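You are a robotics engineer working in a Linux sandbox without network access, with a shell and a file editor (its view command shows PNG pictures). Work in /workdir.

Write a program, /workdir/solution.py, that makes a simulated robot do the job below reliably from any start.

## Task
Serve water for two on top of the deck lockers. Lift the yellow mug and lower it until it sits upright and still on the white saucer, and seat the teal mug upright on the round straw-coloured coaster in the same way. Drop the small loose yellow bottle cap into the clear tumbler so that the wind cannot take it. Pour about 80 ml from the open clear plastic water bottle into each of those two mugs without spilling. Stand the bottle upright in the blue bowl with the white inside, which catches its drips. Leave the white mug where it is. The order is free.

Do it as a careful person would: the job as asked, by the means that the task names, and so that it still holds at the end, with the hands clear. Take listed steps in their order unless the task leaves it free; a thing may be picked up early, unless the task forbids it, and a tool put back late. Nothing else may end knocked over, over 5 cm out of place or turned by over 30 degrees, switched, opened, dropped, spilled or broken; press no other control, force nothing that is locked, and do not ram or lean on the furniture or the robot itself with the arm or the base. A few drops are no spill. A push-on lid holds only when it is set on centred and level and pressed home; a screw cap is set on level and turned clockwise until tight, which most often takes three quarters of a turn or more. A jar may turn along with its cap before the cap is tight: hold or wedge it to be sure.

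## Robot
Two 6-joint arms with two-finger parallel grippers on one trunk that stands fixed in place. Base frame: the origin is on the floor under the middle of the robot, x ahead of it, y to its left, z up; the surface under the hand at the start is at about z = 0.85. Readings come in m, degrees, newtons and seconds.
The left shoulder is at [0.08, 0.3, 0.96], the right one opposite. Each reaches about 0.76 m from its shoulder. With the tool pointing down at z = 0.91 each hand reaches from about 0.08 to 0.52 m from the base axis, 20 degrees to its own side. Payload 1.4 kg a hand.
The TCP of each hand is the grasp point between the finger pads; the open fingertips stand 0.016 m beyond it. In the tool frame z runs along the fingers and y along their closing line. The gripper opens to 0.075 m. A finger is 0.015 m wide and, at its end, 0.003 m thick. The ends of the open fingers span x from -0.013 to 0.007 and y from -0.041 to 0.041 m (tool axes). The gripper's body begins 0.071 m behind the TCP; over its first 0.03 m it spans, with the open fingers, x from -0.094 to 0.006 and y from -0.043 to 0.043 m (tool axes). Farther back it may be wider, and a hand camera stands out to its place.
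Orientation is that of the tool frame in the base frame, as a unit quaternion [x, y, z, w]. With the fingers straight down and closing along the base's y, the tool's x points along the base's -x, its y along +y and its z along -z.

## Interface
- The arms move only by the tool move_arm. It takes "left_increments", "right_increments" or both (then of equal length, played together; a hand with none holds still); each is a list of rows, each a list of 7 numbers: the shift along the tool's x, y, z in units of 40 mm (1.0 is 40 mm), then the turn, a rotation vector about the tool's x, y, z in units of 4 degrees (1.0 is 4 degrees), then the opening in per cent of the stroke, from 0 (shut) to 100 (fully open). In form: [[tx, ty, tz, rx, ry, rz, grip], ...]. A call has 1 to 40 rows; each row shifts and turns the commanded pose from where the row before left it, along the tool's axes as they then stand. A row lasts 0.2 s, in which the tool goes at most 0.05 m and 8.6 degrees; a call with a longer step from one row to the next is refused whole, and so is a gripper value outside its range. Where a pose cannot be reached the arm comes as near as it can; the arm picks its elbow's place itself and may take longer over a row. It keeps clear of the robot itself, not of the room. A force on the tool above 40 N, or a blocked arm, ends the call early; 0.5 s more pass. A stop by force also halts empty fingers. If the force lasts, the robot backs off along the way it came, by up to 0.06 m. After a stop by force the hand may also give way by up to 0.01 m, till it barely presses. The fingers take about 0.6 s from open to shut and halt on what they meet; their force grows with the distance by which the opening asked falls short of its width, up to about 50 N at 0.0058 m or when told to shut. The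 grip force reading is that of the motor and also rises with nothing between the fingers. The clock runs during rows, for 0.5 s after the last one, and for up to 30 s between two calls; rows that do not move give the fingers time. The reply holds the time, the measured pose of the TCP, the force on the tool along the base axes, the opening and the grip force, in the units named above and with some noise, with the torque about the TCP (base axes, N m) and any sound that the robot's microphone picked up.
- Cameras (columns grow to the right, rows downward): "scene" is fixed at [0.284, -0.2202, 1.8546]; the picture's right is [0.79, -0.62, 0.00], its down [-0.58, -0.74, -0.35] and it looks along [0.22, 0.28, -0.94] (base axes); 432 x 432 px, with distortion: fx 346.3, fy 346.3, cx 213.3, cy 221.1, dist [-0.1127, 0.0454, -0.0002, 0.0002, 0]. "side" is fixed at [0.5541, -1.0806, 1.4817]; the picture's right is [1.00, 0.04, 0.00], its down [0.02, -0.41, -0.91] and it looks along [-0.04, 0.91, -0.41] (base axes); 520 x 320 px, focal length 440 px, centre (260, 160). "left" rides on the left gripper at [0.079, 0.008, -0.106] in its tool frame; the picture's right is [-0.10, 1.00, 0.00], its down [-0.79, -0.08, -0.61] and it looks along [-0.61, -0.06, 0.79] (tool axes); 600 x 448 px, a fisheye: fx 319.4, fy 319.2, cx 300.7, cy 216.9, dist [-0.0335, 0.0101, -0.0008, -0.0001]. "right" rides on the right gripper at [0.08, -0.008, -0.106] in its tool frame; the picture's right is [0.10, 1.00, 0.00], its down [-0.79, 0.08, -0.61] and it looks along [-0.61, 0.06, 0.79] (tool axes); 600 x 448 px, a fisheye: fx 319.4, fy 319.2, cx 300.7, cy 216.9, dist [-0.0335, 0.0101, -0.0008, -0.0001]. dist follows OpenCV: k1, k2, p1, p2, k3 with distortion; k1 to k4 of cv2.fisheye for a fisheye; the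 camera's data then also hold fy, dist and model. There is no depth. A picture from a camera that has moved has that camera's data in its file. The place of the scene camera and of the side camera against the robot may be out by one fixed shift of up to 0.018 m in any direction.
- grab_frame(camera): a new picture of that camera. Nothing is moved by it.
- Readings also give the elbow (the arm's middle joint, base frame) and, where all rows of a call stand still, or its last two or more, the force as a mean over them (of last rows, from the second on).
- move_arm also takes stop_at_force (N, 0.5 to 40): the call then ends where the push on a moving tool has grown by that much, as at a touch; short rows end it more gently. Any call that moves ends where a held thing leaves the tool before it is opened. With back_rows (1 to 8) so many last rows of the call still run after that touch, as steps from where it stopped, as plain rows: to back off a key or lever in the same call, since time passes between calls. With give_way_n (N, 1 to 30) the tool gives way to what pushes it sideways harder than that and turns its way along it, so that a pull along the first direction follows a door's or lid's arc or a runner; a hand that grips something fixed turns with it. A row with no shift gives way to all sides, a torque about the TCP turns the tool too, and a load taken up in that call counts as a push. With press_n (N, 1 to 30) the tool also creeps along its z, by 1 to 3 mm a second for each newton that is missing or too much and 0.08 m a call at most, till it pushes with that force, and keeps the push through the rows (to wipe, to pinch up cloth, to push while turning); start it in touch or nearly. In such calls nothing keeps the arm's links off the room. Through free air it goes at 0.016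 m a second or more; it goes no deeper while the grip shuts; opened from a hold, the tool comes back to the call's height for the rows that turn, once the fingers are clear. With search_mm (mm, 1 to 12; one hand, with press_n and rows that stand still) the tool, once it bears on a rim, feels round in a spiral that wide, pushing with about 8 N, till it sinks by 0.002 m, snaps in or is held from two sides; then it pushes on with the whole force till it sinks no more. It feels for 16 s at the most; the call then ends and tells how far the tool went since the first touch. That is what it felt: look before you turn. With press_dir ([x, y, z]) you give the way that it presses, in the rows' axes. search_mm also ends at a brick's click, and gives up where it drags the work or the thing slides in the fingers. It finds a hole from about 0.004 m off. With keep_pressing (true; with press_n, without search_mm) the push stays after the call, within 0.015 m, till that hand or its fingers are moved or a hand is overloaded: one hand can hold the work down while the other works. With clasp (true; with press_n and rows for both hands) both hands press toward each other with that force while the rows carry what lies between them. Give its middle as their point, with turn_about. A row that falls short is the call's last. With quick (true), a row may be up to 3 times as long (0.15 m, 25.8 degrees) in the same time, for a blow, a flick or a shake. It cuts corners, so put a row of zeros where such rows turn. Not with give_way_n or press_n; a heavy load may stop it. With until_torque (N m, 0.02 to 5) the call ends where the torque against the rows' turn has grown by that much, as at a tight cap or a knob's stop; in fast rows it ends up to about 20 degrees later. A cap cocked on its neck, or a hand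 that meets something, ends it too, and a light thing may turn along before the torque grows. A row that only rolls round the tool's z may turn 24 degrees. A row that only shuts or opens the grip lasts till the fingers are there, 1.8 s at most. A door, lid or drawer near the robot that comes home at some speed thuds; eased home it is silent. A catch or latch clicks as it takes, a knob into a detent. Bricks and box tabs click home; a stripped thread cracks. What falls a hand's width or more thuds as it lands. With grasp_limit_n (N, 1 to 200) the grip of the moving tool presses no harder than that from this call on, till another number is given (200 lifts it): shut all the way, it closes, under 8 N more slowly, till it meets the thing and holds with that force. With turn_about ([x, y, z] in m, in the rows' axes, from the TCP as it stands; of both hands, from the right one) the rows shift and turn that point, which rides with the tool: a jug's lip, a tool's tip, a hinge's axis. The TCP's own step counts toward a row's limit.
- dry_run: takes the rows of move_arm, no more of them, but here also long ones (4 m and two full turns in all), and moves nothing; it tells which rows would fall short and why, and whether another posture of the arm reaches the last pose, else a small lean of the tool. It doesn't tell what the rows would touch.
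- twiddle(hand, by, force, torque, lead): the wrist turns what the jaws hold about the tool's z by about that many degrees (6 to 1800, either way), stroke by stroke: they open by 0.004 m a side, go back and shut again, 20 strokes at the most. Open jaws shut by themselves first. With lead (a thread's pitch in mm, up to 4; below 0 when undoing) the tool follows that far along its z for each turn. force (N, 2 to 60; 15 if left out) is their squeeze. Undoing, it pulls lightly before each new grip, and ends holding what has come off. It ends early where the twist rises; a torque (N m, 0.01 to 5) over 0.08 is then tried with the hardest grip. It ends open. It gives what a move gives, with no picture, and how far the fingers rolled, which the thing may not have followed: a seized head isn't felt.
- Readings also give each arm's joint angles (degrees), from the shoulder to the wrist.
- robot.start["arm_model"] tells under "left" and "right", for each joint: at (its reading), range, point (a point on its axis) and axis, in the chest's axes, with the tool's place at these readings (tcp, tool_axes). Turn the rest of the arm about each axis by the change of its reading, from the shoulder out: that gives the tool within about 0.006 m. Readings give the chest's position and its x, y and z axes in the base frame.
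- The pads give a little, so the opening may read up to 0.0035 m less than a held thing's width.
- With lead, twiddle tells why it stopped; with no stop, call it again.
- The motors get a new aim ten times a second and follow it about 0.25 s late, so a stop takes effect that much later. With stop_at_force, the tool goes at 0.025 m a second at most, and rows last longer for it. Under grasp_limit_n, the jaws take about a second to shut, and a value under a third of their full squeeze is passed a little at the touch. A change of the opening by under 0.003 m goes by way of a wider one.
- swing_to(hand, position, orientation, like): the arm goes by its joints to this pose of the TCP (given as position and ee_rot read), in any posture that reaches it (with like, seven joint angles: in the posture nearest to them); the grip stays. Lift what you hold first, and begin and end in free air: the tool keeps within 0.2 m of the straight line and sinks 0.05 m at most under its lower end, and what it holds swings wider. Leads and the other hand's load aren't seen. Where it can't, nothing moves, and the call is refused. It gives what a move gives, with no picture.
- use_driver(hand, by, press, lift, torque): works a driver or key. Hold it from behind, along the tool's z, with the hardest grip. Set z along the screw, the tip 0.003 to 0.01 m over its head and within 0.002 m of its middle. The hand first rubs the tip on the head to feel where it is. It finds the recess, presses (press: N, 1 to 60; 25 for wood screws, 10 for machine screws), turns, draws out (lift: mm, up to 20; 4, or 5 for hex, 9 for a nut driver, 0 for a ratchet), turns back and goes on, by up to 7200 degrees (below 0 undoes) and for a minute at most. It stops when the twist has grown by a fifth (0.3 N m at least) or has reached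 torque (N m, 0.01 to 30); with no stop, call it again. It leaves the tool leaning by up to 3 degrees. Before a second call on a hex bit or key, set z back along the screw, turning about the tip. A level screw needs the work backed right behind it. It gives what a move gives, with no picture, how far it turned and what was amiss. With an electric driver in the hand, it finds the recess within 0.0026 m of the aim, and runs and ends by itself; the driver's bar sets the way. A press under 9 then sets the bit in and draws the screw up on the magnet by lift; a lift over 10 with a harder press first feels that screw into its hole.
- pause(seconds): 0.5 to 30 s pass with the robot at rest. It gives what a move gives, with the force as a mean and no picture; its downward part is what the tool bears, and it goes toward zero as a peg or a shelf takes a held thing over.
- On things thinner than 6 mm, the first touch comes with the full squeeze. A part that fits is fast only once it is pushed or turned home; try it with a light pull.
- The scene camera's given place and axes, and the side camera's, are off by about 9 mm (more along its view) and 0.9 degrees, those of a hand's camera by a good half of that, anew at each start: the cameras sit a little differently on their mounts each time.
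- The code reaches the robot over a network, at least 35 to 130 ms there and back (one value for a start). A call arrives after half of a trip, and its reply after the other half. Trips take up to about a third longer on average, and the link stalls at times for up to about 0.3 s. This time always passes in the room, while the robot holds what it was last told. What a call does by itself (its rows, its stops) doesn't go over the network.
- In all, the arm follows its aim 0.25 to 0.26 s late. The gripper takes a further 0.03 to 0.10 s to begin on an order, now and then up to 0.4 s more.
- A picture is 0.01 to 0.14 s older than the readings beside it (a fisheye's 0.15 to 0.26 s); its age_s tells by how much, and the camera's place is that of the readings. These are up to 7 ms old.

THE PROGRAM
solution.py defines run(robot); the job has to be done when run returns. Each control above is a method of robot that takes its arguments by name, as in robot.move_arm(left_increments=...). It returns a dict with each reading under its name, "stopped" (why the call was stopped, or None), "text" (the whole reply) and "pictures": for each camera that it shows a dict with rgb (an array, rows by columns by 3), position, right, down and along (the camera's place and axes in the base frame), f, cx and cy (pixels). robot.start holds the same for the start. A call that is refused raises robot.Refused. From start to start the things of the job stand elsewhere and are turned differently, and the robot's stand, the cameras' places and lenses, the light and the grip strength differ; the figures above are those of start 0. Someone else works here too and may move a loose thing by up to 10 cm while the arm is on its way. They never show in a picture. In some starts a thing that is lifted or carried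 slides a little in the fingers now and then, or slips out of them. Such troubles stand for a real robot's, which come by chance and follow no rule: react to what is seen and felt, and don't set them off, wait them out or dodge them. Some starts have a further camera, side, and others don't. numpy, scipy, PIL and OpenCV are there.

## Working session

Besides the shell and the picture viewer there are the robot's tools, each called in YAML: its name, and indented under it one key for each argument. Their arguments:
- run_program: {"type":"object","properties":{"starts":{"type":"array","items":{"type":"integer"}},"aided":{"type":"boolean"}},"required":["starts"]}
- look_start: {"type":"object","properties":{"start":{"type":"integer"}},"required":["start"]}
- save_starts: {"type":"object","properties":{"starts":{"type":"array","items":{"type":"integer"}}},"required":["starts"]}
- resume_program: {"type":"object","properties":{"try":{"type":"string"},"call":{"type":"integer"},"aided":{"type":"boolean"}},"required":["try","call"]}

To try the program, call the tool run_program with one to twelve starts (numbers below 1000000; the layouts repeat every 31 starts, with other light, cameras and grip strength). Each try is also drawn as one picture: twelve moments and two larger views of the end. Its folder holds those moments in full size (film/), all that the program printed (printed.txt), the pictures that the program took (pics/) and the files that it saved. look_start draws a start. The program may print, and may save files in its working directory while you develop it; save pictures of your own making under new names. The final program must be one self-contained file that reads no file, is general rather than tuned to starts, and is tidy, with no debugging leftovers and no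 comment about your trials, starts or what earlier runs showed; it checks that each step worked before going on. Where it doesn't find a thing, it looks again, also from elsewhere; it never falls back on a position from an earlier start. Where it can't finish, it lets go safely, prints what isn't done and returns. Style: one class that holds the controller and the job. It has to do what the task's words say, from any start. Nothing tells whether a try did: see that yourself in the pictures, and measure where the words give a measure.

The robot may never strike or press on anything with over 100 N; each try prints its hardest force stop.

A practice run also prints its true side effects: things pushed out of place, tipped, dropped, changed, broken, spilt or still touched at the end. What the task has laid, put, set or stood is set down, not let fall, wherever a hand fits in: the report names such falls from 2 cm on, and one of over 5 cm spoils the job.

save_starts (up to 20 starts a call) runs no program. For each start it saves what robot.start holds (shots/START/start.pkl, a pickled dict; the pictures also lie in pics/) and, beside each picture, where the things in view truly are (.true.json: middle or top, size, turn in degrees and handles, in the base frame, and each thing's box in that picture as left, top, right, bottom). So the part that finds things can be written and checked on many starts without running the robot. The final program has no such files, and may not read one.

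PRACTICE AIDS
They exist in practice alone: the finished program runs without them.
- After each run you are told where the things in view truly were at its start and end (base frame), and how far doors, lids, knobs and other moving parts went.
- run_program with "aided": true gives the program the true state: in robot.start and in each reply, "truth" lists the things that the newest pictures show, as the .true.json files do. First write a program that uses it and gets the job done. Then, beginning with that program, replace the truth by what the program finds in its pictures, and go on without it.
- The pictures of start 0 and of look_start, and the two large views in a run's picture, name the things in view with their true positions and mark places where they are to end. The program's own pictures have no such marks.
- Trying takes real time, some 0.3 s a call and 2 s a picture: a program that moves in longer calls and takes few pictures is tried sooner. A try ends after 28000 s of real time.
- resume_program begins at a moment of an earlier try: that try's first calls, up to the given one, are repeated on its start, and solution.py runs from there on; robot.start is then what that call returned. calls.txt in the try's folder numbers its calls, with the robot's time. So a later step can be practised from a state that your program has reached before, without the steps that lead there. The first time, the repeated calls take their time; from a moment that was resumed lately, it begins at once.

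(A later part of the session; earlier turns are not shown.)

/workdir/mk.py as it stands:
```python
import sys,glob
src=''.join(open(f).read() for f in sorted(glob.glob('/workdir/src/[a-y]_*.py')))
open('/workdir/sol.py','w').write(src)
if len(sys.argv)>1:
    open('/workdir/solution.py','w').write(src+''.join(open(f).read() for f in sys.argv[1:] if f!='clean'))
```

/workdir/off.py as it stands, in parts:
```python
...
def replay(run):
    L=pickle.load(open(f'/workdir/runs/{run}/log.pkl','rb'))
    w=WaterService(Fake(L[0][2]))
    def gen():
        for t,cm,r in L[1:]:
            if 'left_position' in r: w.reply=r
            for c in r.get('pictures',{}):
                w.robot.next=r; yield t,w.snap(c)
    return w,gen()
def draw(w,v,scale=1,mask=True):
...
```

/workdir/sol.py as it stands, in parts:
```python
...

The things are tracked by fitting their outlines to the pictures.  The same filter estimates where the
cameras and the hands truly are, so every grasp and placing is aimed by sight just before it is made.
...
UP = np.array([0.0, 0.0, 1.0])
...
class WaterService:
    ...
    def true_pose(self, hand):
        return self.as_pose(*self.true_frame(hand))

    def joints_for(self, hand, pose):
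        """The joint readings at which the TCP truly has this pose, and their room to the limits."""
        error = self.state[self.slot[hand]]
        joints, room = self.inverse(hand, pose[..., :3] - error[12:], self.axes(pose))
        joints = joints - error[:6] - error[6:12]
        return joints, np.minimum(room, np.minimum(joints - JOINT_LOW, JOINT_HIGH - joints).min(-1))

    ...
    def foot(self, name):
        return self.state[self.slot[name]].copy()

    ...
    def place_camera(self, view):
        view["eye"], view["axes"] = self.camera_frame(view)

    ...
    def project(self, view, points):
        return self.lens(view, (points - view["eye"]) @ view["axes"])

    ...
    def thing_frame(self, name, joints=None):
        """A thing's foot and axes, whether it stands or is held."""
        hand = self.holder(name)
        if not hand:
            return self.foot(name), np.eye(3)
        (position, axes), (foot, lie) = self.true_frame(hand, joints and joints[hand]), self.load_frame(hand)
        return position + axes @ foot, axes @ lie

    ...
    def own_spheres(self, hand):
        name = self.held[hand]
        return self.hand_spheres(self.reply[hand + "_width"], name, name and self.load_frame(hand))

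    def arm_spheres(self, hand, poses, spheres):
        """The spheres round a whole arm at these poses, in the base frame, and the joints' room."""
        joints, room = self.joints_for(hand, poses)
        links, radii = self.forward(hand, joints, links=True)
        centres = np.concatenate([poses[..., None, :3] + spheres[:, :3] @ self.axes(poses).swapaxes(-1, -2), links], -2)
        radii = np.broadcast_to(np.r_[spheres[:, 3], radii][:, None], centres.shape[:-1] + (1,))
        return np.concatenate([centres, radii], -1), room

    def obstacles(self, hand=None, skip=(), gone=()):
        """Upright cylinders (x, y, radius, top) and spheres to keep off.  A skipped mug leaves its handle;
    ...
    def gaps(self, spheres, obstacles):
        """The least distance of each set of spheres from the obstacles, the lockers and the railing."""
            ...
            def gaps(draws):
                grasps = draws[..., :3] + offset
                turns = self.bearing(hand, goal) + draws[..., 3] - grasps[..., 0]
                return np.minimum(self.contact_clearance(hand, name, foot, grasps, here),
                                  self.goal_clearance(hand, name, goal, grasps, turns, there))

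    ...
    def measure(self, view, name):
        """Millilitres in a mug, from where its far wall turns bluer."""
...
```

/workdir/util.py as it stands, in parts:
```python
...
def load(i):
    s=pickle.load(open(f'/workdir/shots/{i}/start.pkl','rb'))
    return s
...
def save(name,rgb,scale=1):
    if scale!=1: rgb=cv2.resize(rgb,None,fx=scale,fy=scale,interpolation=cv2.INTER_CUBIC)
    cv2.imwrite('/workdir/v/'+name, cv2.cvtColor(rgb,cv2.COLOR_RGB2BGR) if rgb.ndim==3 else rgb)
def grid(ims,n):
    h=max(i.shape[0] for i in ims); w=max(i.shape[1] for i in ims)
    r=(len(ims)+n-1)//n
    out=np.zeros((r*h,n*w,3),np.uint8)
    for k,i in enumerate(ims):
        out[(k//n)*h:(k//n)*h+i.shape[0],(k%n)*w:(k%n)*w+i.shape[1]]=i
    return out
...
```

```bash
cd /workdir && sed -n 178,234p runs/008_start0/log.txt | cut -c1-230; echo ------; grep -v "settle\|look \|load " runs/008_start17/log.txt | cut -c1-170 | sed -n 14,110p
```

```text
145 229.5 fill teal mug
145 229.5  pick bottle [ 676.3 -216.9  859.9]
145 229.5   plan_grasp bottle [ 676.3 -216.9  859.9]
145 229.5     -> ['right', array([16.6, 10. , 40.4])]
145 229.5   travel left [ 232.1  545.7 1100.    55.    60.     0. ]
146 235.9   travel right [ 451.8 -189.3  968.6   16.6   10.     0. ]
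150 239.7   locate cap False [575.3 312.3 850. ] [575.3 312.3 850. ]
150 239.7   look right coa76 bot57 whi67 tea71 yel82
150 239.7   look scene bow89 sau99 coa78 bot55 whi97 tum99 cap0 tea60 yel66
150 239.7   look side bow93 sau99 bot64 whi74 tum62 cap0 tea60 yel62
150 239.7   travel right [ 452.  -189.1  968.6   16.6   10.     0. ]
154 244.2   locate bottle False [ 515.1 -170.3  850. ] [ 515.1 -170.3  850. ]
154 244.2   locate cap False [575.3 312.4 850. ] [575.3 312.4 850. ]
154 244.2   look right coa77 bot25 cap-18 tea72 yel80
154 244.2   look scene bow90 sau99 coa78 bot54 whi97 tum99 cap0 tea60 yel66
154 244.2   look side bow93 sau99 bot64 whi74 tum62 cap-1 tea60 yel62
156 251.2   settle right [ 1.5 -1.2  2.4] -> [0.4 0.1 1.2] 1 trim [ 0.2  0.3  0.6 -1.   0.1 -0.1]
158 254.4   settle right [-3.5 -0.5 -2.4] -> [-0.1  1.2  0. ] 1 trim [ 0.1  0.7 -0.1 -0.9  0.1 -0. ]
161 254.4   locate bottle False [ 515.3 -170.2  850. ] [ 515.3 -170.2  850. ]
161 254.4   locate cap False [575.2 312.4 850. ] [575.2 312.4 850. ]
161 254.4   look right bot24 cap-16 tea74 yel78
161 254.4   look scene bow89 sau99 coa74 bot50 whi97 tum99 cap0 tea59 yel66
161 254.4   look side bow93 sau99 bot63 whi74 tum56 cap-1 tea59 yel62
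162 260.8   settle right [0.4 1.1 0.3] -> [0.4 1.1 0.3] 0 trim [ 0.1  0.7 -0.1 -0.9  0.1 -0. ]
162 260.8   grip right 0.0 7
163 263.3     -> width 0.0586 49.6 err [0.8 1.6 0.1] None
163 263.3   lift right 4.6
166 266.9    refit_load .
166 266.9    look right tea71 yel78 bot71
166 266.9      load bottle foot [ 521.1 -167.4   23.1] tilt [-1.4  0.2] inhand [114.6   0.1  22.8] [-56.1   0.6 -11.7] W 4.3 w 58.6 ('TRUE', 'picnic water bottle', [0.507, -0.164, 0.978], 'tilt', 1, [0.871, 1.085], 'mid', array([ 
166 266.9  plan_pour teal mug [642.3 -37.9 854.9] . 0.007
166 266.9    -> [array([-19.1,  57.8,   2. ]), array([ 674.4,   47.8, 1067.2,  -57.3,   20.4, -125.1])]
166 266.9  travel right [ 583.2 -134.3 1006.8  -19.1   11.8    0.6]
170 270.8  locate cap False [575.2 312.3 850. ] [575.2 312.3 850. ]
170 270.8  refit_load .
170 270.8  look scene bow90 sau99 coa72 whi96 tum99 cap0 tea58 yel65 bot53
170 270.8  look right tea81 yel68 bot52
170 270.8  look side bow93 sau99 whi75 cap-1 tea59 yel65 bot69
170 270.8    load bottle foot [ 537.4 -151.9   26.9] tilt [ 0.3 -0.7] inhand [117.    1.4  17.5] [-56.4  -0.6 -10.2] W 4.3 w 58.6 ('TRUE', 'picnic water bottle', [0.531, -0.148, 0.984], 'tilt', 1, [0.877, 1.091], 'mid', array([ 53
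170 270.8  travel right [ 585.6 -133.8 1008.2  -19.1   10.2   -0.6]
172 277.8  settle right [ 0.2 -1.   6. ] -> [-0.  -0.9 -0.7] 1 trim [ 0.2  0.7 -0.1  0.1 -0.6  0.2]
172 277.8  travel left [ 674.4   47.8 1067.2  -57.3   20.4 -125.1]
175 284.2  look left bow93 coa68 tea72 yel96 bot63
175 284.2  look right tea74 bot67
175 284.2    load bottle foot [ 582.9 -135.2   41.7] tilt [0.  0.8] inhand [116.7   0.8  17.8] [-56.4  -0.4 -10.1] W 4.3 w 58.6 ('TRUE', 'picnic water bottle', [0.576, -0.128, 0.996], 'tilt', 1, [0.889, 1.104], 'mid', array([ 582.
177 292.0  settle right [0.2 1.  2.3] -> [0.4 0.6 1.2] 1 trim [ 0.1  0.7  0.2 -0.1 -0.5  0.3]
179 292.0  look right coa77 tea52 bot66
179 292.0  look left bow93 coa60 tea67 yel94 bot52
179 292.0    load bottle foot [ 530.8 -217.2   66.9] tilt [27.7 44.3] inhand [116.5   0.5  18.3] [-56.4  -0.2 -10.3] W 4.3 w 58.8 ('TRUE', 'picnic water bottle', [0.575, -0.13, 0.959], 'tilt', 66, [0.875, 1.043], 'mid', array([ 58
180 294.9  settle right [ 1.2  0.8 -0.3] -> [ 1.2  0.8 -0.3] 0 trim [ 0.1  0.7  0.2 -0.1 -0.5  0.3]
182 294.9  look right coa76 tea50 bot64
182 294.9  look left bow94 coa64 tea69 yel96 bot53
182 294.9    load bottle foot [ 530.9 -217.4   66.8] tilt [27.6 44.5] inhand [116.4   0.2  18.6] [-56.3  -0.1 -10.4] W 4.3 w 58.8 ('TRUE', 'picnic water bottle', [0.575, -0.13, 0.959], 'tilt', 66, [0.875, 1.043], 'mid', array([ 58
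185 299.7  settle right [-0.4  0.2 -1.8] -> [0.2 0.1 0.7] 2 trim [ 0.   0.6 -0.5  0.6  0.   0.7]
185 299.7  trickle teal mug [-334.2 1009.3   35. ]
187 303.2   settle right [ 0.  -0.   1.9] -> [ 0.  -0.   1.9] 0 trim [ 0.   0.6 -0.5  0.6  0.   0.7]
188 303.2   measure teal mug 0.0 tilt 66.7 [66]
------
 16  31.9  locate bottle True [0. 0. 0.] [ 569.  -123.7  850. ]
 16  31.9  locate white mug True [0. 0. 0.] [ 717.4 -366.8  850. ]
 16  31.9  locate tumbler True [0. 0. 0.] [477.3 239.6 850. ]
 16  31.9   things bow [ 515.2 -244.1] sau [738.5 185.1] yel [542.1 365.2] tea [517.1 -11.7] coa [702.5 -33.2] cap [464.1 321.7] bot [ 569.1 -123.6] whi [ 717.3 -367. ] t
 16  31.9 seat cap
 16  31.9  pick cap [477.3 239.6 930. ]
 16  31.9   plan_grasp cap [477.3 239.6 930. ]
 16  31.9     -> ['left', array([-31.9,  45. ,  23.9])]
 16  31.9   travel right [ 232.1 -545.7 1100.   -55.    60.     0. ]
 17  49.2   travel left [458.  325.5 899.4 -31.9  45.    0. ]
 21  52.1   travel left [455.3 325.8 899.4 -31.9  45.    0. ]
 29  66.7   grip left 0.0 7
 30  70.3     -> width 0.0307 8.9 err [-0.1 -0.1 -0.2] None
 30  70.3   lift left 0.0
 32  72.9  place left .
 32  72.9   plan_placing left [474.8 240.4 930. ]
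 32  72.9     -> [np.float64(-0.1427602835778343), np.float64(0.06671072542667389)]
 32  72.9   travel left [469.  241.  983.3  -8.2  47.3  -0.4]
 36  76.5   travel left [469.5 240.9 983.4  -8.2  47.7  -0.2]
 40  82.4   locate bowl False [ 514.5 -243.7  850. ] [ 514.5 -243.7  850. ]
 44  91.8   let_go left
 44  91.8    grip left 0.039 5
 45  93.4      -> width 0.0386 0.0 err [0.3 0.3 0.3] None
 49  95.4   things bow [ 514.2 -243.6] sau [736.1 186.2] yel [539.3 365.7] tea [515.3 -11.4] coa [700.6 -32.3] bot [ 567.7 -123.1] whi [ 716.6 -365.9] tum [474.6 240.3] c
 49  95.4 prepare teal mug
 49  95.4  plan_pour teal mug [700.6 -32.3 855. ] . 0.015
 49  95.4    -> [array([ 12., 102.,   2.]), array([ 695.1,   46.6, 1030.8,  -38.9,   27.1, -118.4])]
 49  95.4  seat teal mug
 49  95.4   pick teal mug [700.6 -32.3 855. ]
 49  95.4    plan_grasp teal mug [700.6 -32.3 855. ]
 49  95.4      -> ['right', array([41.1, 21.5,  7.4])]
 49  95.4    travel left [ 232.1  545.7 1100.    55.    60.     0. ]
 50 103.4    travel right [496.7  19.4 966.7  41.1  21.5   0. ]
 54 108.7    locate bottle False [ 568.2 -123.   850.1] [ 568.2 -123.   850.1]
 54 108.7    travel right [496.9  19.5 966.7  41.1  21.5   0. ]
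 58 115.7    locate bottle False [ 568.7 -123.   850.1] [ 568.7 -123.   850.1]
 65 124.8    locate teal mug False [517.  -11.2 850.1] [517.  -11.2 850.1]
 65 124.8    locate bottle False [ 569.  -123.1  850.1] [ 569.  -123.1  850.1]
 66 129.2    grip right 0.0 7
 67 131.6      -> width 0.0091 56.2 err [1.4 0.3 2.2] None
 67 131.6    lift right 2.5
 72 135.2     locate bottle False [ 568.8 -123.1  850.1] [ 568.8 -123.1  850.1]
 72 135.2   place right .
 72 135.2    plan_placing right [701.7 -32.  855. ]
 72 135.2      -> [np.float64(0.2560021315457113), np.float64(0.022775668650865555)]
 72 135.2    travel right [697.1   3.  965.7  14.7  24.2  -1.2]
 76 140.6    travel right [695.3   1.2 962.6  14.7  29.7  -5. ]
 76 140.6     !! RuntimeError('the right arm has no free way')
 76 140.6    !! RuntimeError('the right arm has no free way')
 76 140.6   !! RuntimeError('the right arm has no free way')
 76 140.6  !! RuntimeError('the right arm has no free way')
 76 140.6 recover
 76 140.6  grip left 0.04
 77 144.6    -> width 0.0397 0.1 err [0.4 0.3 0.8] None
 77 144.6  survey
 79 144.6   locate teal mug True [516.4 -11.1 850.1] [622. -10. 850.]
 79 144.6   travel left [ 355.4  247.9 1120.   -10.    66.     0. ]
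 79 144.6    !! RuntimeError('the left arm has no free way')
 79 144.6   !! RuntimeError('the left arm has no free way')
 79 144.6  !! RuntimeError('the left arm has no free way')
 79 144.6 prepare teal mug
 79 144.6  set_aside right
 79 144.6   plan_placing right [580.8  -0.  850. ]
 79 144.6     -> [np.float64(0.8017701986960029), np.float64(-0.028209805980324746)]
 79 144.6   plan_placing right [580.8 -25.  850. ]
 79 144.6     -> [np.float64(0.62535224528616), np.float64(-0.02708586820214987)]
 79 144.6   plan_placing right [580.8  25.  850. ]
 79 144.6     -> [np.float64(0.3832810845444188), np.float64(-0.01923007380962372)]
 79 144.6   plan_placing right [605.8  50.  850. ]
 79 144.6     -> [np.float64(0.5701170381408832), np.float64(-0.011715244993567468)]
 79 144.6   plan_placing right [555.8  -0.  850. ]
 79 144.6     -> [np.float64(0.5440485472405643), np.float64(-0.013000960022211076)]
 79 144.6   plan_placing right [605.8  25.  850. ]
 79 144.6     -> [np.float64(0.7115138076007542), np.float64(-0.030941080793738366)]
 79 144.6   plan_placing right [555.8 -25.  850. ]
 79 144.6     -> [np.float64(0.5063123847015958), np.float64(-0.01987103421986103)]
 79 144.6   plan_placing right [580.8  50.  850. ]
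 79 144.6     -> [np.float64(0.835968161428573), np.float64(-0.0014513344764709472)]
 79 144.6   plan_placing right [555.8  25.  850. ]
 79 144.6     -> [np.float64(0.5103245738031809), np.float64(0.00020285832881927496)]
 79 144.6   plan_placing right [630.8  75.  850. ]
 79 144.6     -> [np.float64(0.8255218265781483), np.float64(0.01009780541062355)]
 79 144.6   place right .
 79 144.6    plan_placing right [630.8  75.  850. ]
 79 144.6      -> [np.float64(0.8255218265781483), np.float64(0.01009780541062355)]
 79 144.6    travel right [608.7 100.4 959.4  47.3  27.5  -2.5]
 83 150.3    travel right [611.7 101.5 959.9  47.3  26.1  -4. ]
 83 150.3     !! RuntimeError('the right arm has no free way')
 83 150.3    !! RuntimeError('the right arm has no free way')
 83 150.3   !! RuntimeError('the right arm has no free way')
 83 150.3  !! RuntimeError('the right arm has no free way')
 83 150.3 recover
 83 150.3  grip left 0.04
 84 154.7    -> width 0.0397 0.0 err [0.3 0.2 0.4] None
 84 154.7  survey
 86 154.7   travel left [ 355.4  247.9 1120.   -10.    66.     0. ]
 86 154.7    !! RuntimeError('the left arm has no free way')
```

View /workdir/runs/008_start0/film.png

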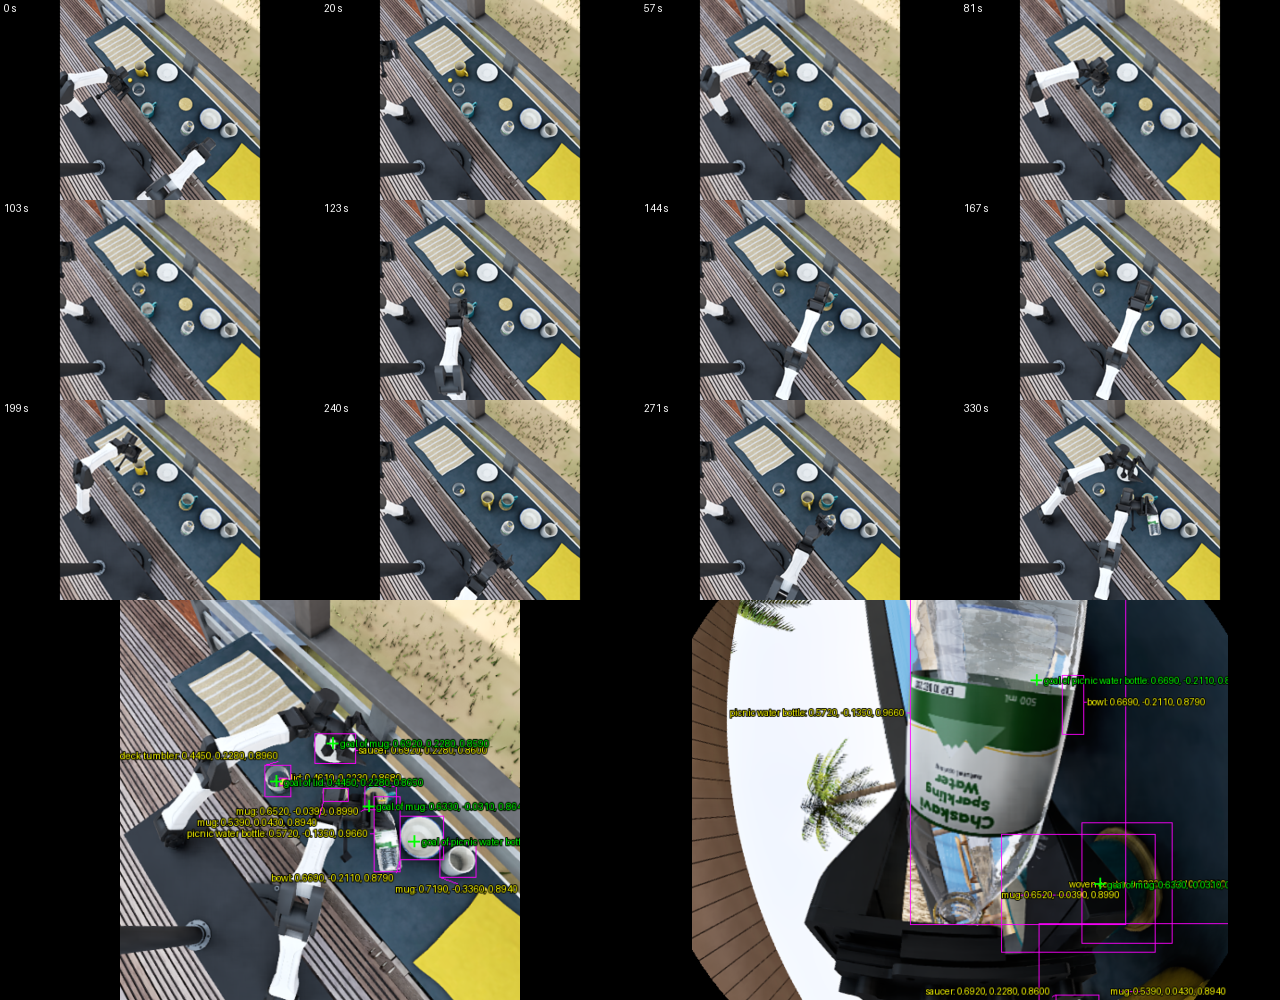

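```bash
cd /workdir && cat > lg.py <<'EOF'
"""offline loader for dbg logs"""
import pickle,copy,numpy as np,cv2,glob,sys
import sol
from sol import *
from util import save,grid,virt
from off import draw,named
np.set_printoptions(precision=1,suppress=True,linewidth=200)
class Fake:
    Refused=KeyError
    def __init__(s,start): s.start=start;s.next=None
    def grab_frame(s,camera): return s.next
class Log:
    def __init__(s,run):
        if not run.startswith('/'): run=sorted(glob.glob(f'/workdir/runs/{run}'))[-1]
        s.start,s.log=pickle.load(open(run+'/log.pkl','rb'))
        s.calls={e[1]:e for e in s.log if e[0]=='call'}
        s.views={e[1]:e for e in s.log if e[0]=='view'}
        s.shots=[e for e in s.log if e[0] not in('call','view')]
    def reply(s,n):
        while n>0 and 'left_position' not in s.calls[n][4]: n-=1
        return s.calls[n][4] if n else s.start
    def at(s,n,tag=None,k=-1,cls=None):
        """controller as it stood at the last shot with call number <= n (or the k-th with this tag at n)"""
        c=[e for e in s.shots if (e[1]<=n if tag is None else (e[1]==n and e[0]==tag))]
        e=c[k]; w=(cls or WaterService)(Fake(s.start))
        for f,v in copy.deepcopy(e[2]).items(): setattr(w,f,v)
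        w.reply=s.reply(n); return w
    def view(s,w,n):
        _,_,c,j,wd=s.views[n]; p=dict(s.calls[n][4]['pictures'][c]); p['rgb']=cv2.imdecode(p['rgb'],1)
        v=dict(p,camera=c,maps={},image=p['rgb'].astype(np.float32),joints=j,widths=wd); w.place_camera(v); return v
    def truth(s,n): return s.calls[n][4].get('truth',[])
    def pics(s,cam=None,lo=0,hi=9999): return [n for n,e in s.views.items() if cam in(None,e[2]) and lo<=n<=hi]
def crop(w,v,target,half,n=300):
    d=np.array(target)-v['eye'];d/=np.linalg.norm(d)
    r=np.cross(d,[0,0,1]);r/=np.linalg.norm(r);dn=np.cross(d,r)
    g=np.linspace(-half,half,n);X,Y=np.meshgrid(g,g)
    uv=w.project(v,np.array(target)+X[...,None]*r+Y[...,None]*dn).astype(np.float32)
    return cv2.remap(v['rgb'],uv[...,0],uv[...,1],cv2.INTER_CUBIC)
def label(im,t):
    im=np.ascontiguousarray(im);cv2.putText(im,str(t),(4,14),0,.45,(255,0,0),1,cv2.LINE_AA);return im
EOF
python mk.py; cat > t.py <<'EOF'
from lg import *
ims=[]
for run,ns in (('008_start0',[188,214,216,218,220,222,224,226,229,229]),('008_start2',[169,181,191,201,206,211,216,221,226,231])):
    L=Log(run)
    for n in ns:
        w=L.at(n);v=L.view(w,n);ims.append(label(crop(w,v,w.foot('teal mug')+.065*UP,.06,260),f"{n} {w.measure(v,'teal mug'):.0f}"))
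save('a.png',grid(ims,5))
EOF
OMP_NUM_THREADS=1 python t.py; cat runs/008_start0/printed.txt | tail -5; tail -3 runs/008_start0/calls.txt | cut -c1-200
```

```text
LIMIT
228 326.7 s move_arm
229 326.8 s grab_frame
230 330.1 s move_arm
```

View /workdir/v/a.png

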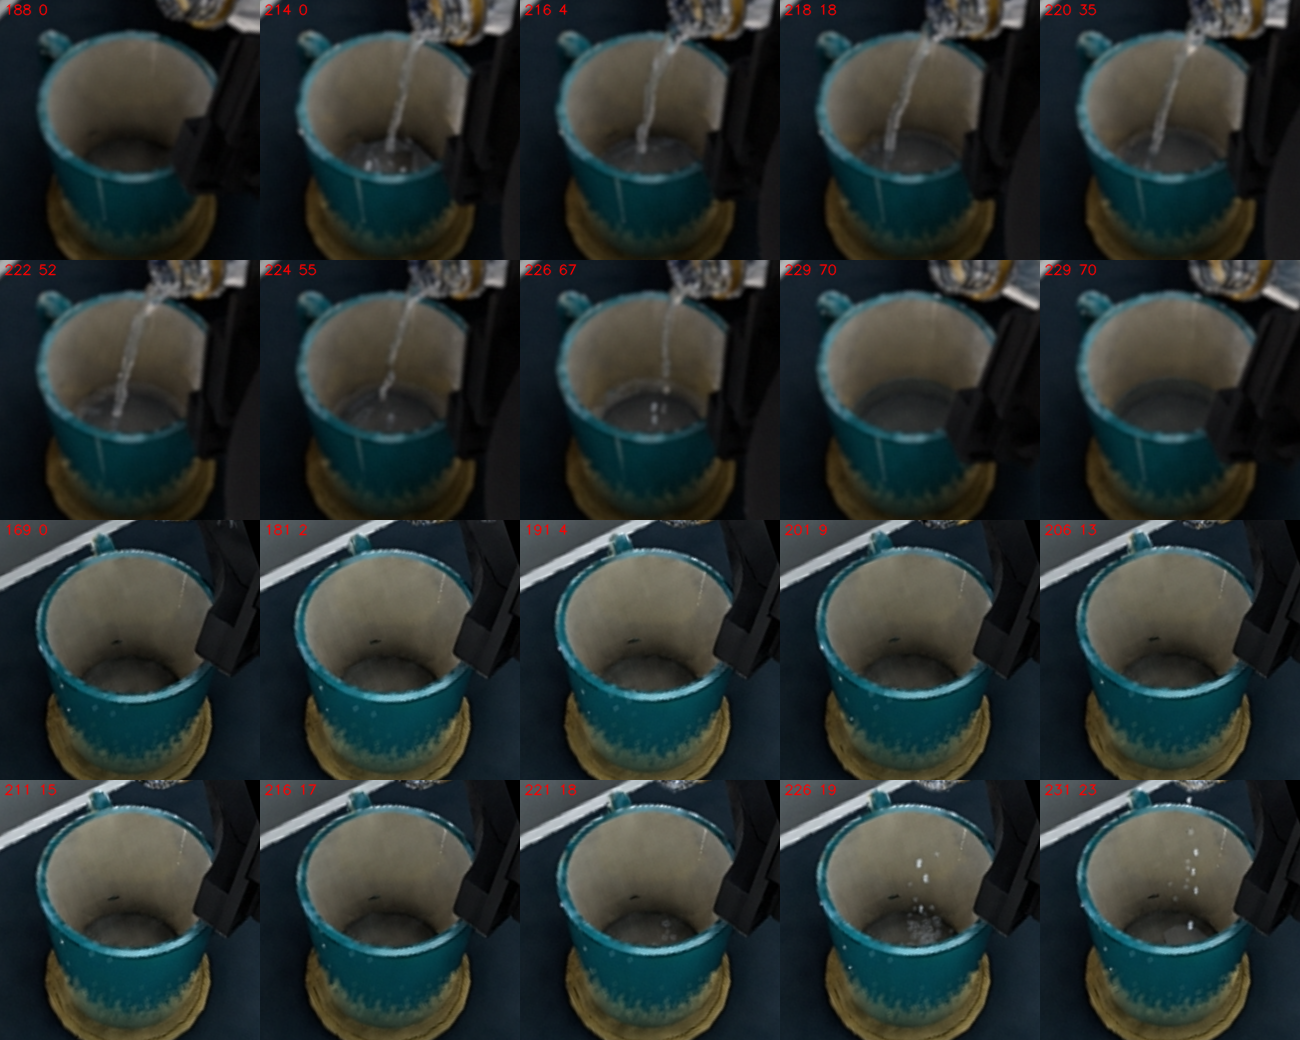

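```bash
cd /workdir && sed -n 196,232p runs/008_start2/log.txt | cut -c1-200; cat > t.py <<'EOF'
from lg import *
L=Log('008_start2')
for n in list(range(156,232,4)):
    r=L.reply(n);print(n,r['t'],np.array(r['left_position'])*1000,np.array(r['left_joint angles']),np.array(r['left_wrist_force']),'|',np.array(r['right_wrist_force']),np.array(r['right_joint angles']))
w=L.at(231);print(np.degrees(w.wanted['right']),np.degrees(w.trim['right']))
EOF
OMP_NUM_THREADS=1 python t.py
```

```text
152 246.9  refit_load .
152 246.9  look scene bow93 sau99 coa81 whi95 tum55 cap99 tea52 yel56 bot44
152 246.9  look right tea70 bot40
152 246.9    load bottle foot [ 619.4 -168.    30. ] tilt [-0.2  0.2] inhand [117.3   0.3  17.2] [-56.4   0.  -10.2] W 4.1 w 58.2 ('TRUE', 'picnic water bottle', [0.613, -0.174, 0.986], 'tilt', 1, [0.
152 246.9  travel right [ 715.4 -141.3 1009.2   22.7   10.3    0. ]
154 252.8  settle right [-2.2  0.3  6.7] -> [-1.6  0.6 -2.8] 1 trim [-0.2  0.9 -0.5 -0.   0.7 -0.2]
154 252.8  travel left [ 668.9   32.9 1038.   -44.8   30.7 -116.7]
157 259.0  refit_load .
157 259.0  look left coa85 tea82 yel89 bot76
157 259.0  look right tea31 bot40
157 259.0    load bottle foot [ 708.7 -142.3   41.3] tilt [0.5 0.4] inhand [118.1  -0.8  15.2] [-56.5   0.4  -9.5] W 4.1 w 58.2 ('TRUE', 'picnic water bottle', [0.705, -0.149, 0.993], 'tilt', 1, [0.88
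159 267.4  settle right [3.  0.7 5.7] -> [ 0.3 -0.1 -0.2] 1 trim [-0.   1.   0.5 -1.   0.1 -0.2]
161 267.4  refit_load .
161 267.4  look right coa76 tea57 bot34
161 267.4  look left coa85 tea77 yel89 bot75
161 267.4    load bottle foot [ 748.3 -238.8   64.8] tilt [-19.5  48.7] inhand [118.3  -0.4  14.8] [-56.5   0.2  -9.2] W 4.1 w 58.2 ('TRUE', 'picnic water bottle', [0.708, -0.154, 0.957], 'tilt', 66, 
163 270.9  settle right [ 0.8 -2.6 -0.9] -> [-0.1 -0.2 -1.2] 1 trim [ 0.1  0.9  0.6 -0.9  0.2  0. ]
165 270.9  refit_load .
165 270.9  look right coa78 tea58 bot30
165 270.9  look left coa81 tea73 yel87 bot65
165 270.9    load bottle foot [ 749.5 -234.8   68.1] tilt [-20.2  48.4] inhand [118.2  -0.5  15. ] [-56.5   0.2  -9.2] W 4.1 w 58.2 ('TRUE', 'picnic water bottle', [0.708, -0.151, 0.96], 'tilt', 66, [
166 273.7  settle right [ 0.3 -0.  -1. ] -> [ 0.3 -0.  -1. ] 0 trim [ 0.1  0.9  0.6 -0.9  0.2  0. ]
166 273.7  trickle teal mug [ 396.5 1967.5   35. ]
168 277.3   settle right [-0.4  0.3 -0. ] -> [-0.4  0.3 -0. ] 0 trim [ 0.1  0.9  0.6 -0.9  0.2  0. ]
169 277.3   measure teal mug 0.0 tilt 66.8 [67]
170 278.4   settle right [-0.5  0.3  2.7] -> [-0.5  0.3  2.7] 0 trim [ 0.1  0.9  0.6 -0.9  0.2  0. ]
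171 278.4   measure teal mug 0.0 tilt 67.8 [68]
175 282.4   settle right [-0.4  0.1  5.5] -> [0.2 0.6 5.9] 3 trim [ 0.1  1.2 -0.1  1.9  0.1 -0.5]
176 282.4   measure teal mug 0.0 tilt 69.0 [69]
180 286.4   settle right [0.5 1.2 8.7] -> [0.9 0.5 8.7] 3 trim [ 0.1  1.2  0.4  2.4  0.  -0.5]
181 286.4   measure teal mug 2.5 tilt 70.2 [70]
185 290.4   settle right [0.7 0.8 9.2] -> [ 0.8 -0.3 10. ] 3 trim [-0.   1.2  0.8  2.4  0.2 -0.9]
186 290.4   measure teal mug 3.5 tilt 71.2 [71]
190 294.4   settle right [0.6 0.1 9.5] -> [0.5 0.4 9.6] 3 trim [ 0.   1.2  1.   2.4 -0.1 -0.9]
191 294.4   measure teal mug 4.1 tilt 72.1 [72]
195 298.4   settle right [0.3 1.1 9.2] -> [0.3 0.2 9.5] 3 trim [-0.   1.2  1.1  2.4 -0.2 -1.1]
196 298.4   measure teal mug 6.1 tilt 73.0 [73]
156 259.0 [ 667.2   33.1 1040.4] [14.1 54.1  0.  40.6 31.  64.3 99.3] [-11.8   2.2  -3.2] | [-6.3 -1.1 -5.2] [  9.7  44.2   0.   71.7 -12.5  76.9  -2.6]
160 267.4 [ 666.9   32.1 1040. ] [14.1 54.4  0.  40.3 31.  64.  99.4] [-8.1  2.3 -1.9] | [-0.3 -0.4 -2.5] [ 17.6  50.    0.   84.7 -37.8  93.5 -66.1]
164 270.9 [ 666.9   32.  1040.1] [14.1 54.4  0.  40.3 31.  64.  99.4] [-8.   2.2 -2.5] | [ 1.5 -0.1 -2.2] [ 17.9  50.    0.   84.7 -38.6  93.4 -66.1]
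168 277.3 [ 666.8   31.5 1040.4] [14.2 54.4  0.  40.2 31.  64.  99.4] [-1.6  0.6 -0.4] | [-2.3 -1.6 -1.3] [ 18.   50.1   0.   85.1 -39.3  93.4 -66.6]
172 279.4 [ 666.8   31.5 1040.3] [14.2 54.4  0.  40.3 31.  64.  99.4] [-4.1  2.  -0.6] | [-5.2 -2.6 -0.4] [ 17.9  50.5   0.   85.5 -41.2  93.4 -68.5]
176 282.4 [ 666.8   31.4 1040.2] [14.2 54.4  0.  40.2 31.  64.  99.4] [-4.8  0.7 -0.6] | [-4.3 -1.9 -1.8] [ 18.   50.7   0.   85.3 -41.5  93.4 -68.8]
180 286.4 [ 666.8   31.3 1040.2] [14.2 54.4  0.  40.2 31.  64.  99.4] [-4.6  0.8 -0.8] | [-3.5 -1.3 -1.1] [ 17.9  50.8   0.   85.2 -41.7  93.4 -69.9]
184 289.4 [ 666.8   31.2 1040.2] [14.2 54.5  0.  40.2 31.  64.  99.4] [-5.6  1.8 -0.3] | [-0.6 -1.  -0.2] [ 17.9  50.8   0.   85.2 -41.8  93.5 -70.9]
188 292.4 [ 666.8   31.1 1040.1] [14.2 54.5  0.  40.2 31.  64.  99.4] [-4.3 -0.5 -0.9] | [-1.   1.  -0.2] [ 17.9  50.8   0.   85.2 -42.   93.5 -71.8]
192 295.5 [ 666.8   31.  1040.1] [14.2 54.5  0.  40.2 31.  64.  99.4] [-4.6  1.7 -0.9] | [-0.7 -0.4  0.1] [ 18.   50.8   0.   85.2 -42.2  93.6 -72.8]
196 298.4 [ 666.8   31.  1040. ] [14.2 54.5  0.  40.2 31.  64.  99.4] [-3.2  1.3 -0.3] | [0.5 0.8 0.8] [ 18.   50.8   0.   85.4 -42.4  93.6 -72.8]
200 302.4 [ 667.    30.9 1040.2] [14.2 54.5  0.  40.1 31.  64.  99.4] [-3.3  1.1 -0.6] | [ 1.5  0.1 -0.7] [ 17.9  50.8   0.   85.4 -42.6  93.6 -73.8]
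204 305.4 [ 667.    30.8 1040.1] [14.2 54.5  0.  40.1 31.  64.  99.4] [-4.   2.  -1.1] | [-1.2 -0.6 -0.8] [ 18.   50.8   0.   85.3 -42.7  93.6 -74.7]
208 308.5 [ 667.    30.8 1040. ] [14.2 54.5  0.  40.1 31.  64.  99.4] [-3.6  0.3 -0.5] | [-1.2 -0.2 -0.3] [ 18.   50.8   0.   85.3 -42.8  94.  -75.2]
212 311.5 [ 667.    30.7 1040. ] [14.2 54.5  0.  40.1 31.  64.  99.4] [-3.   0.1 -0.2] | [-0.6  0.2 -0.3] [ 17.9  50.8   0.   85.3 -42.8  93.8 -75.3]
216 314.4 [ 667.    30.7 1039.9] [14.2 54.6  0.  40.1 31.  64.  99.4] [-2.9  1.2 -1.2] | [1.1 0.1 0.2] [ 17.9  50.8   0.   85.4 -43.   93.8 -75.8]
220 318.4 [ 667.    30.6 1039.8] [14.2 54.6  0.  40.1 31.  64.  99.4] [-3.1  0.5  0.9] | [-0.3 -0.3  0.5] [ 18.   50.8   0.   85.4 -43.1  93.9 -76.5]
224 321.5 [ 667.    30.6 1039.8] [14.2 54.6  0.  40.1 31.  64.  99.4] [-2.5  0.5 -0.2] | [-0.2 -0.1  0.4] [ 18.   50.8   0.   85.4 -43.2  93.8 -76.7]
228 324.5 [ 667.    30.5 1039.7] [14.2 54.6  0.  40.1 31.  64.  99.4] [-3.2  0.5  0.5] | [-0.6 -0.1 -1.7] [ 18.   50.8   0.   85.4 -43.3  93.8 -77.3]
[ 18.   51.2  85.3 -42.2  -3.9 -77.4] [-0.   1.2  0.9  2.4  0.1 -1.4]
```

View /workdir/runs/008_start2/film/11_330s.png

```text
The path /workdir/runs/008_start2/film/11_330s.png does not exist. Please provide a valid path.
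```

```bash
cd /workdir && ls runs/008_start2/film; cat > t.py <<'EOF'
from lg import *
L=Log('008_start2')
w=L.at(231)
for n in w.known: print(n,w.foot(n)*1000,np.degrees(w.handle.get(n,0)))
print([ (t['name'],t['centre']) for t in L.truth(231)])
p=w.true_pose('right');print(p[:3]*1000,np.degrees(p[3:]))
S=w.arm_spheres('right',p,w.own_spheres('right'))[0]
ob=w.obstacles('right')
g=w.gaps(S[:,None],ob)
for i in np.argsort(g)[:6]: print(i,S[i]*1000,g[i]*1000)
f,A=w.thing_frame('bottle');print(f*1000,(f+.213*A[:,2])*1000)
ims=[]
for n in (160,161,164,165):
    w=L.at(n);v=L.view(w,n);ims.append(draw(w,v,1,False))
save('a.png',grid(ims[2:]+[cv2.cvtColor(cv2.imread(sorted(glob.glob('runs/008_start2/film/*'))[-1]),4),L.view(w,231)['rgb']],2))
EOF
OMP_NUM_THREADS=1 python t.py
```

```text
00_0s.png
01_20s.png
02_56s.png
03_79s.png
04_101s.png
05_124s.png
06_153s.png
07_182s.png
08_210s.png
09_231s.png
10_281s.png
11_331s.png
bowl [ 502.8 -316.7  850. ] 0.0
saucer [566.  105.5 850.1] 0.0
coaster [668.2 -39.1 849.9] 0.0
white mug [ 667.2 -412.4  850. ] 0.0
tumbler [418.5  50.1 850. ] 0.0
cap [419.9  50.  860.2] 0.0
teal mug [667.5 -39.2 855.7] 335.0
yellow mug [566.2 103.4 857. ] 315.0
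[('mug', [0.682, -0.055, 0.899]), ('woven coaster', [0.664, -0.047, 0.852]), ('lid', [0.416, 0.045, 0.868]), ('deck tumbler', [0.413, 0.047, 0.896]), ('mug', [0.575, 0.085, 0.9]), ('saucer', [0.562, 0.1, 0.86]), ('picnic water bottle', [0.709, -0.152, 0.976]), ('bowl', [0.497, -0.323, 0.879]), ('mug', [0.681, -0.42, 0.894])]
[ 712.7 -135.4  978.9] [ 13.8   0.6 -77.2]
4 [652.5 -92.6 949.9  20. ] -2.3759437
12 [623.  -72.  975.9  26. ] 10.103624
27 [ 699.2 -114.6  984.1   32. ] 26.91451
19 [ 772.5 -227.1  961.1   10. ] 27.50384
32 [688.1 -88.6 990.4  20. ] 28.911442
3 [ 656.9 -127.8  937.9   19. ] 31.213333
[ 754.5 -244.   953.1] [672.8 -52.7 999. ]
```

View /workdir/v/a.png

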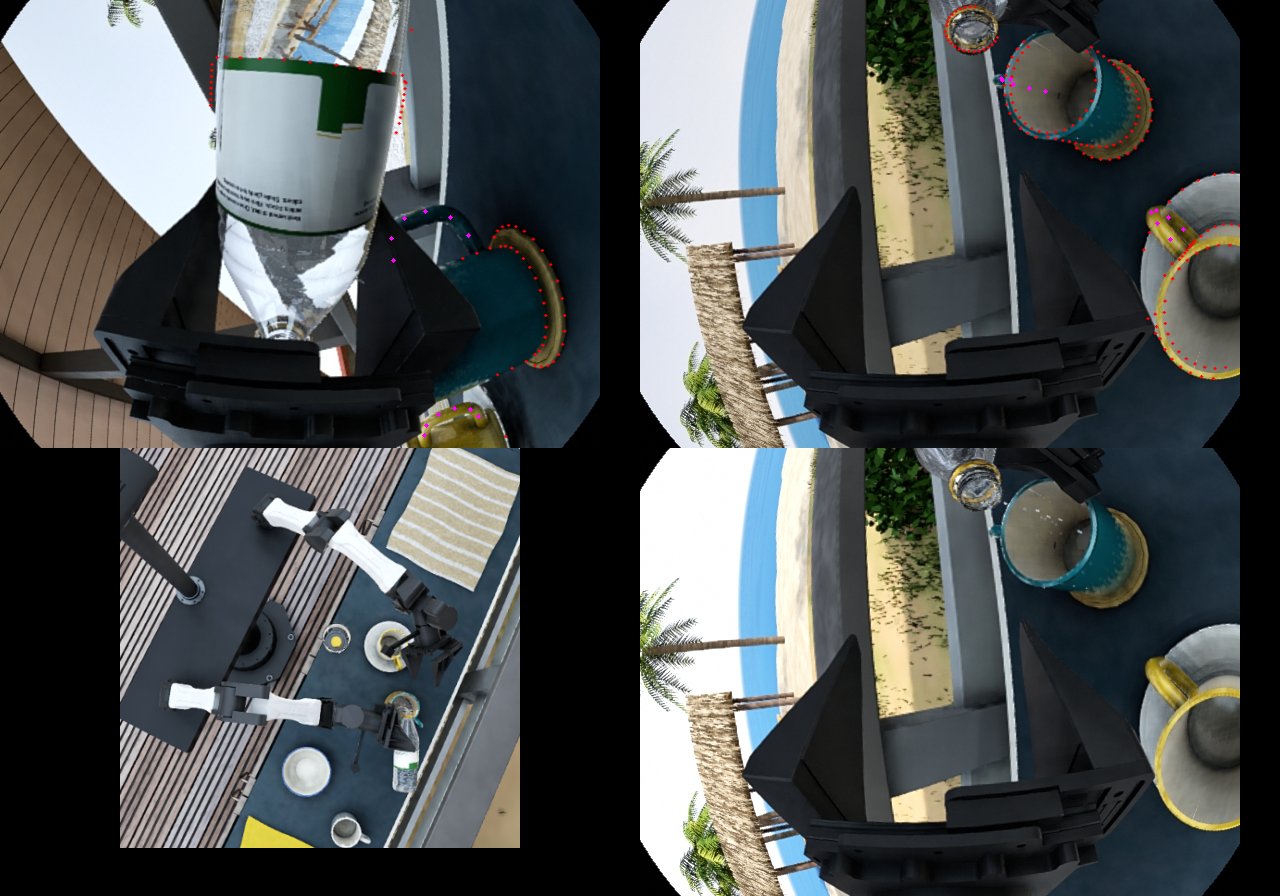

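```bash
cd /workdir && cat > t.py <<'EOF'
from lg import *
def why(w,hand,p):
    S,room=w.arm_spheres(hand,p,w.own_spheres(hand));ob=w.obstacles(hand)
    g=w.gaps(S[:,None],ob);i=g.argmin();g2=w.gaps(S[:,None],w.obstacles())
    print('  room %.1f'%np.degrees(room),np.degrees(w.joints_for(hand,p)[0]),'gap',i,S[i]*1000,'%.1f'%(g[i]*1000),'w/o arm %.1f'%(g2.min()*1000))
for run,n,hand,goal in (('008_start1',50,'right',[355.4,-247.9,1120.,10,66,0]),('008_start17',76,'right',[695.3,1.2,962.6,14.7,29.7,-5.]),('008_start17',79,'left',[355.4,247.9,1120.,-10,66,0]),('008_start17',83,'right',[611.7,101.5,959.9,47.3,26.1,-4.])):
    L=Log(run);w=L.at(n,'travel');g=np.r_[np.array(goal[:3])/1000,np.radians(goal[3:])]
    print(run,n,w.held,np.degrees(w.state[w.slot[hand]][:12]));why(w,hand,w.true_pose(hand));why(w,hand,g)
L=Log('008_start17')
ims=[]
for n in L.pics('right',50,84):
    w=L.at(n+2 if 0 else n,cls=None);v=L.view(w,n);ims.append(label(draw(w,v,1,False),n));print(n,[(t['centre'],t['tilt'],t['foot_top_z']) for t in L.truth(n) if t['name']=='mug' and abs(t['centre'][1])<.15])
save('a.png',grid(ims,3),.75)
EOF
OMP_NUM_THREADS=1 python t.py; sed -n '/ 66 129.2/,/ 76 140.6 recover/p' runs/008_start17/log.txt | cut -c1-220
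```

```text
008_start1 50 {'left': None, 'right': None} [-0.9 -0.9 -0.8 -1.9  1.8  4.4 -0.  -0.  -0.  -0.1  0.1  0.1]
  room 8.6 [-52.6  -6.1  84.4  76.4  -2.7  -4.3] gap 19 [  67.9 -310.3 1025.6   45. ] 135.6 w/o arm 135.6
  room -3.2 [12.4  4.5 67.  88.2 -2.4 -3.1] gap 0 [ 353.  -208.2 1112.2    8. ] 114.1 w/o arm 114.1
008_start17 76 {'left': None, 'right': 'teal mug'} [ 0.5  0.3 -0.2 -0.7 -0.8 -2.4  0.2  0.1 -0.  -0.3  0.1 -0.2]
  room 56.9 [29.9 37.4 78.2 -1.5 -2.5  2.9] gap 11 [ 559.   -33.4 1020.6   24. ] 35.1 w/o arm 35.1
  room -10.7 [ 27.   71.7  14.   35.5 -10.6   4.1] gap 26 [712.4 -61.  892.   10. ] 27.0 w/o arm 27.0
008_start17 79 {'left': None, 'right': 'teal mug'} [-0.2 -0.7 -0.   1.1  1.7 -1.5 -0.  -0.  -0.   0.1  0.   0. ]
  room 13.0 [56.  -5.6 83.5 70.9 -2.5  2. ] gap 19 [  67.6  311.3 1025.7   45. ] 135.7 w/o arm 135.7
  room -0.5 [-9.5  2.5 68.6 84.4 -1.9  1.7] gap 19 [  82.6  296.2 1025.9   45. ] 135.9 w/o arm 135.9
008_start17 83 {'left': None, 'right': 'teal mug'} [ 0.4 -0.1  0.1 -0.6 -0.8 -2.6 -0.  -0.  -0.   0.6 -0.2 -0.4]
  room 20.6 [40.3 49.6 49.5 17.1 -5.4  4.3] gap 26 [607.3  72.  929.1  10. ] 17.9 w/o arm 17.9
  room 20.6 [33.1 55.1 49.5 12.1 13.4 -7.2] gap 27 [630.8  75.  945.5  39. ] -13.4 w/o arm -13.4
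52 [([0.5, -0.017, 0.894], 0, [0.85, 0.938])]
56 [([0.5, -0.017, 0.894], 0, [0.85, 0.938])]
63 [([0.5, -0.017, 0.894], 0, [0.85, 0.938])]
70 [([0.5, -0.016, 0.907], 1, [0.862, 0.952])]
74 [([0.601, -0.021, 0.939], 0, [0.894, 0.983])]
81 [([0.576, 0.089, 0.965], 2, [0.919, 1.012])]
 66 129.2    settle right [ 0.  -0.1  0.3] -> [ 0.  -0.1  0.3] 0 trim [-0.1  0.4  0.6 -0.6  0.4 -0.2]
 66 129.2    grip right 0.0 7
 67 131.6      -> width 0.0091 56.2 err [1.4 0.3 2.2] None
 67 131.6    lift right 2.5
 72 135.2     locate bottle False [ 568.8 -123.1  850.1] [ 568.8 -123.1  850.1]
 72 135.2     look right yel77 coa87 bot40 cap83 tea63
 72 135.2     look scene bow94 sau99 yel67 coa87 bot32 whi95 tum99 cap84 tea69
 72 135.2     look side bow86 sau91 yel70 coa90 bot63 whi57 tum52 cap95 tea72
 72 135.2       load teal mug foot [518.8  -7.   13.5] tilt [-0.7 -2. ] inhand [ 78.8 -33.3  30.4] [-52.2  -1.1 -23.5] W 2.7 w 9.0 ('TRUE', 'mug', [0.5, -0.016, 0.907], 'tilt', 1, [0.862, 0.952], 'mid', array([518.3,  -8
 72 135.2   place right .
 72 135.2    plan_placing right [701.7 -32.  855. ]
 72 135.2      -> [np.float64(0.2560021315457113), np.float64(0.022775668650865555)]
 72 135.2    travel right [697.1   3.  965.7  14.7  24.2  -1.2]
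 76 140.6    refit_load .
 76 140.6    look right sau91 yel66 tea59
 76 140.6    look scene bow94 sau99 yel67 coa86 bot31 whi94 tum99 cap84 tea12
 76 140.6    look side bow86 sau90 yel69 coa88 bot63 whi56 tum51 cap95 tea57
 76 140.6      load teal mug foot [624.1  -8.   47.4] tilt [-4.3 -6.1] inhand [ 74.1 -27.4  37.4] [-49.6  -4.4 -28.4] W 2.7 w 9.0 ('TRUE', 'mug', [0.601, -0.021, 0.939], 'tilt', 0, [0.894, 0.983], 'mid', array([620.8, -1
 76 140.6    travel right [695.3   1.2 962.6  14.7  29.7  -5. ]
 76 140.6     !! RuntimeError('the right arm has no free way')
 76 140.6    !! RuntimeError('the right arm has no free way')
 76 140.6   !! RuntimeError('the right arm has no free way')
 76 140.6  !! RuntimeError('the right arm has no free way')
 76 140.6 recover
```

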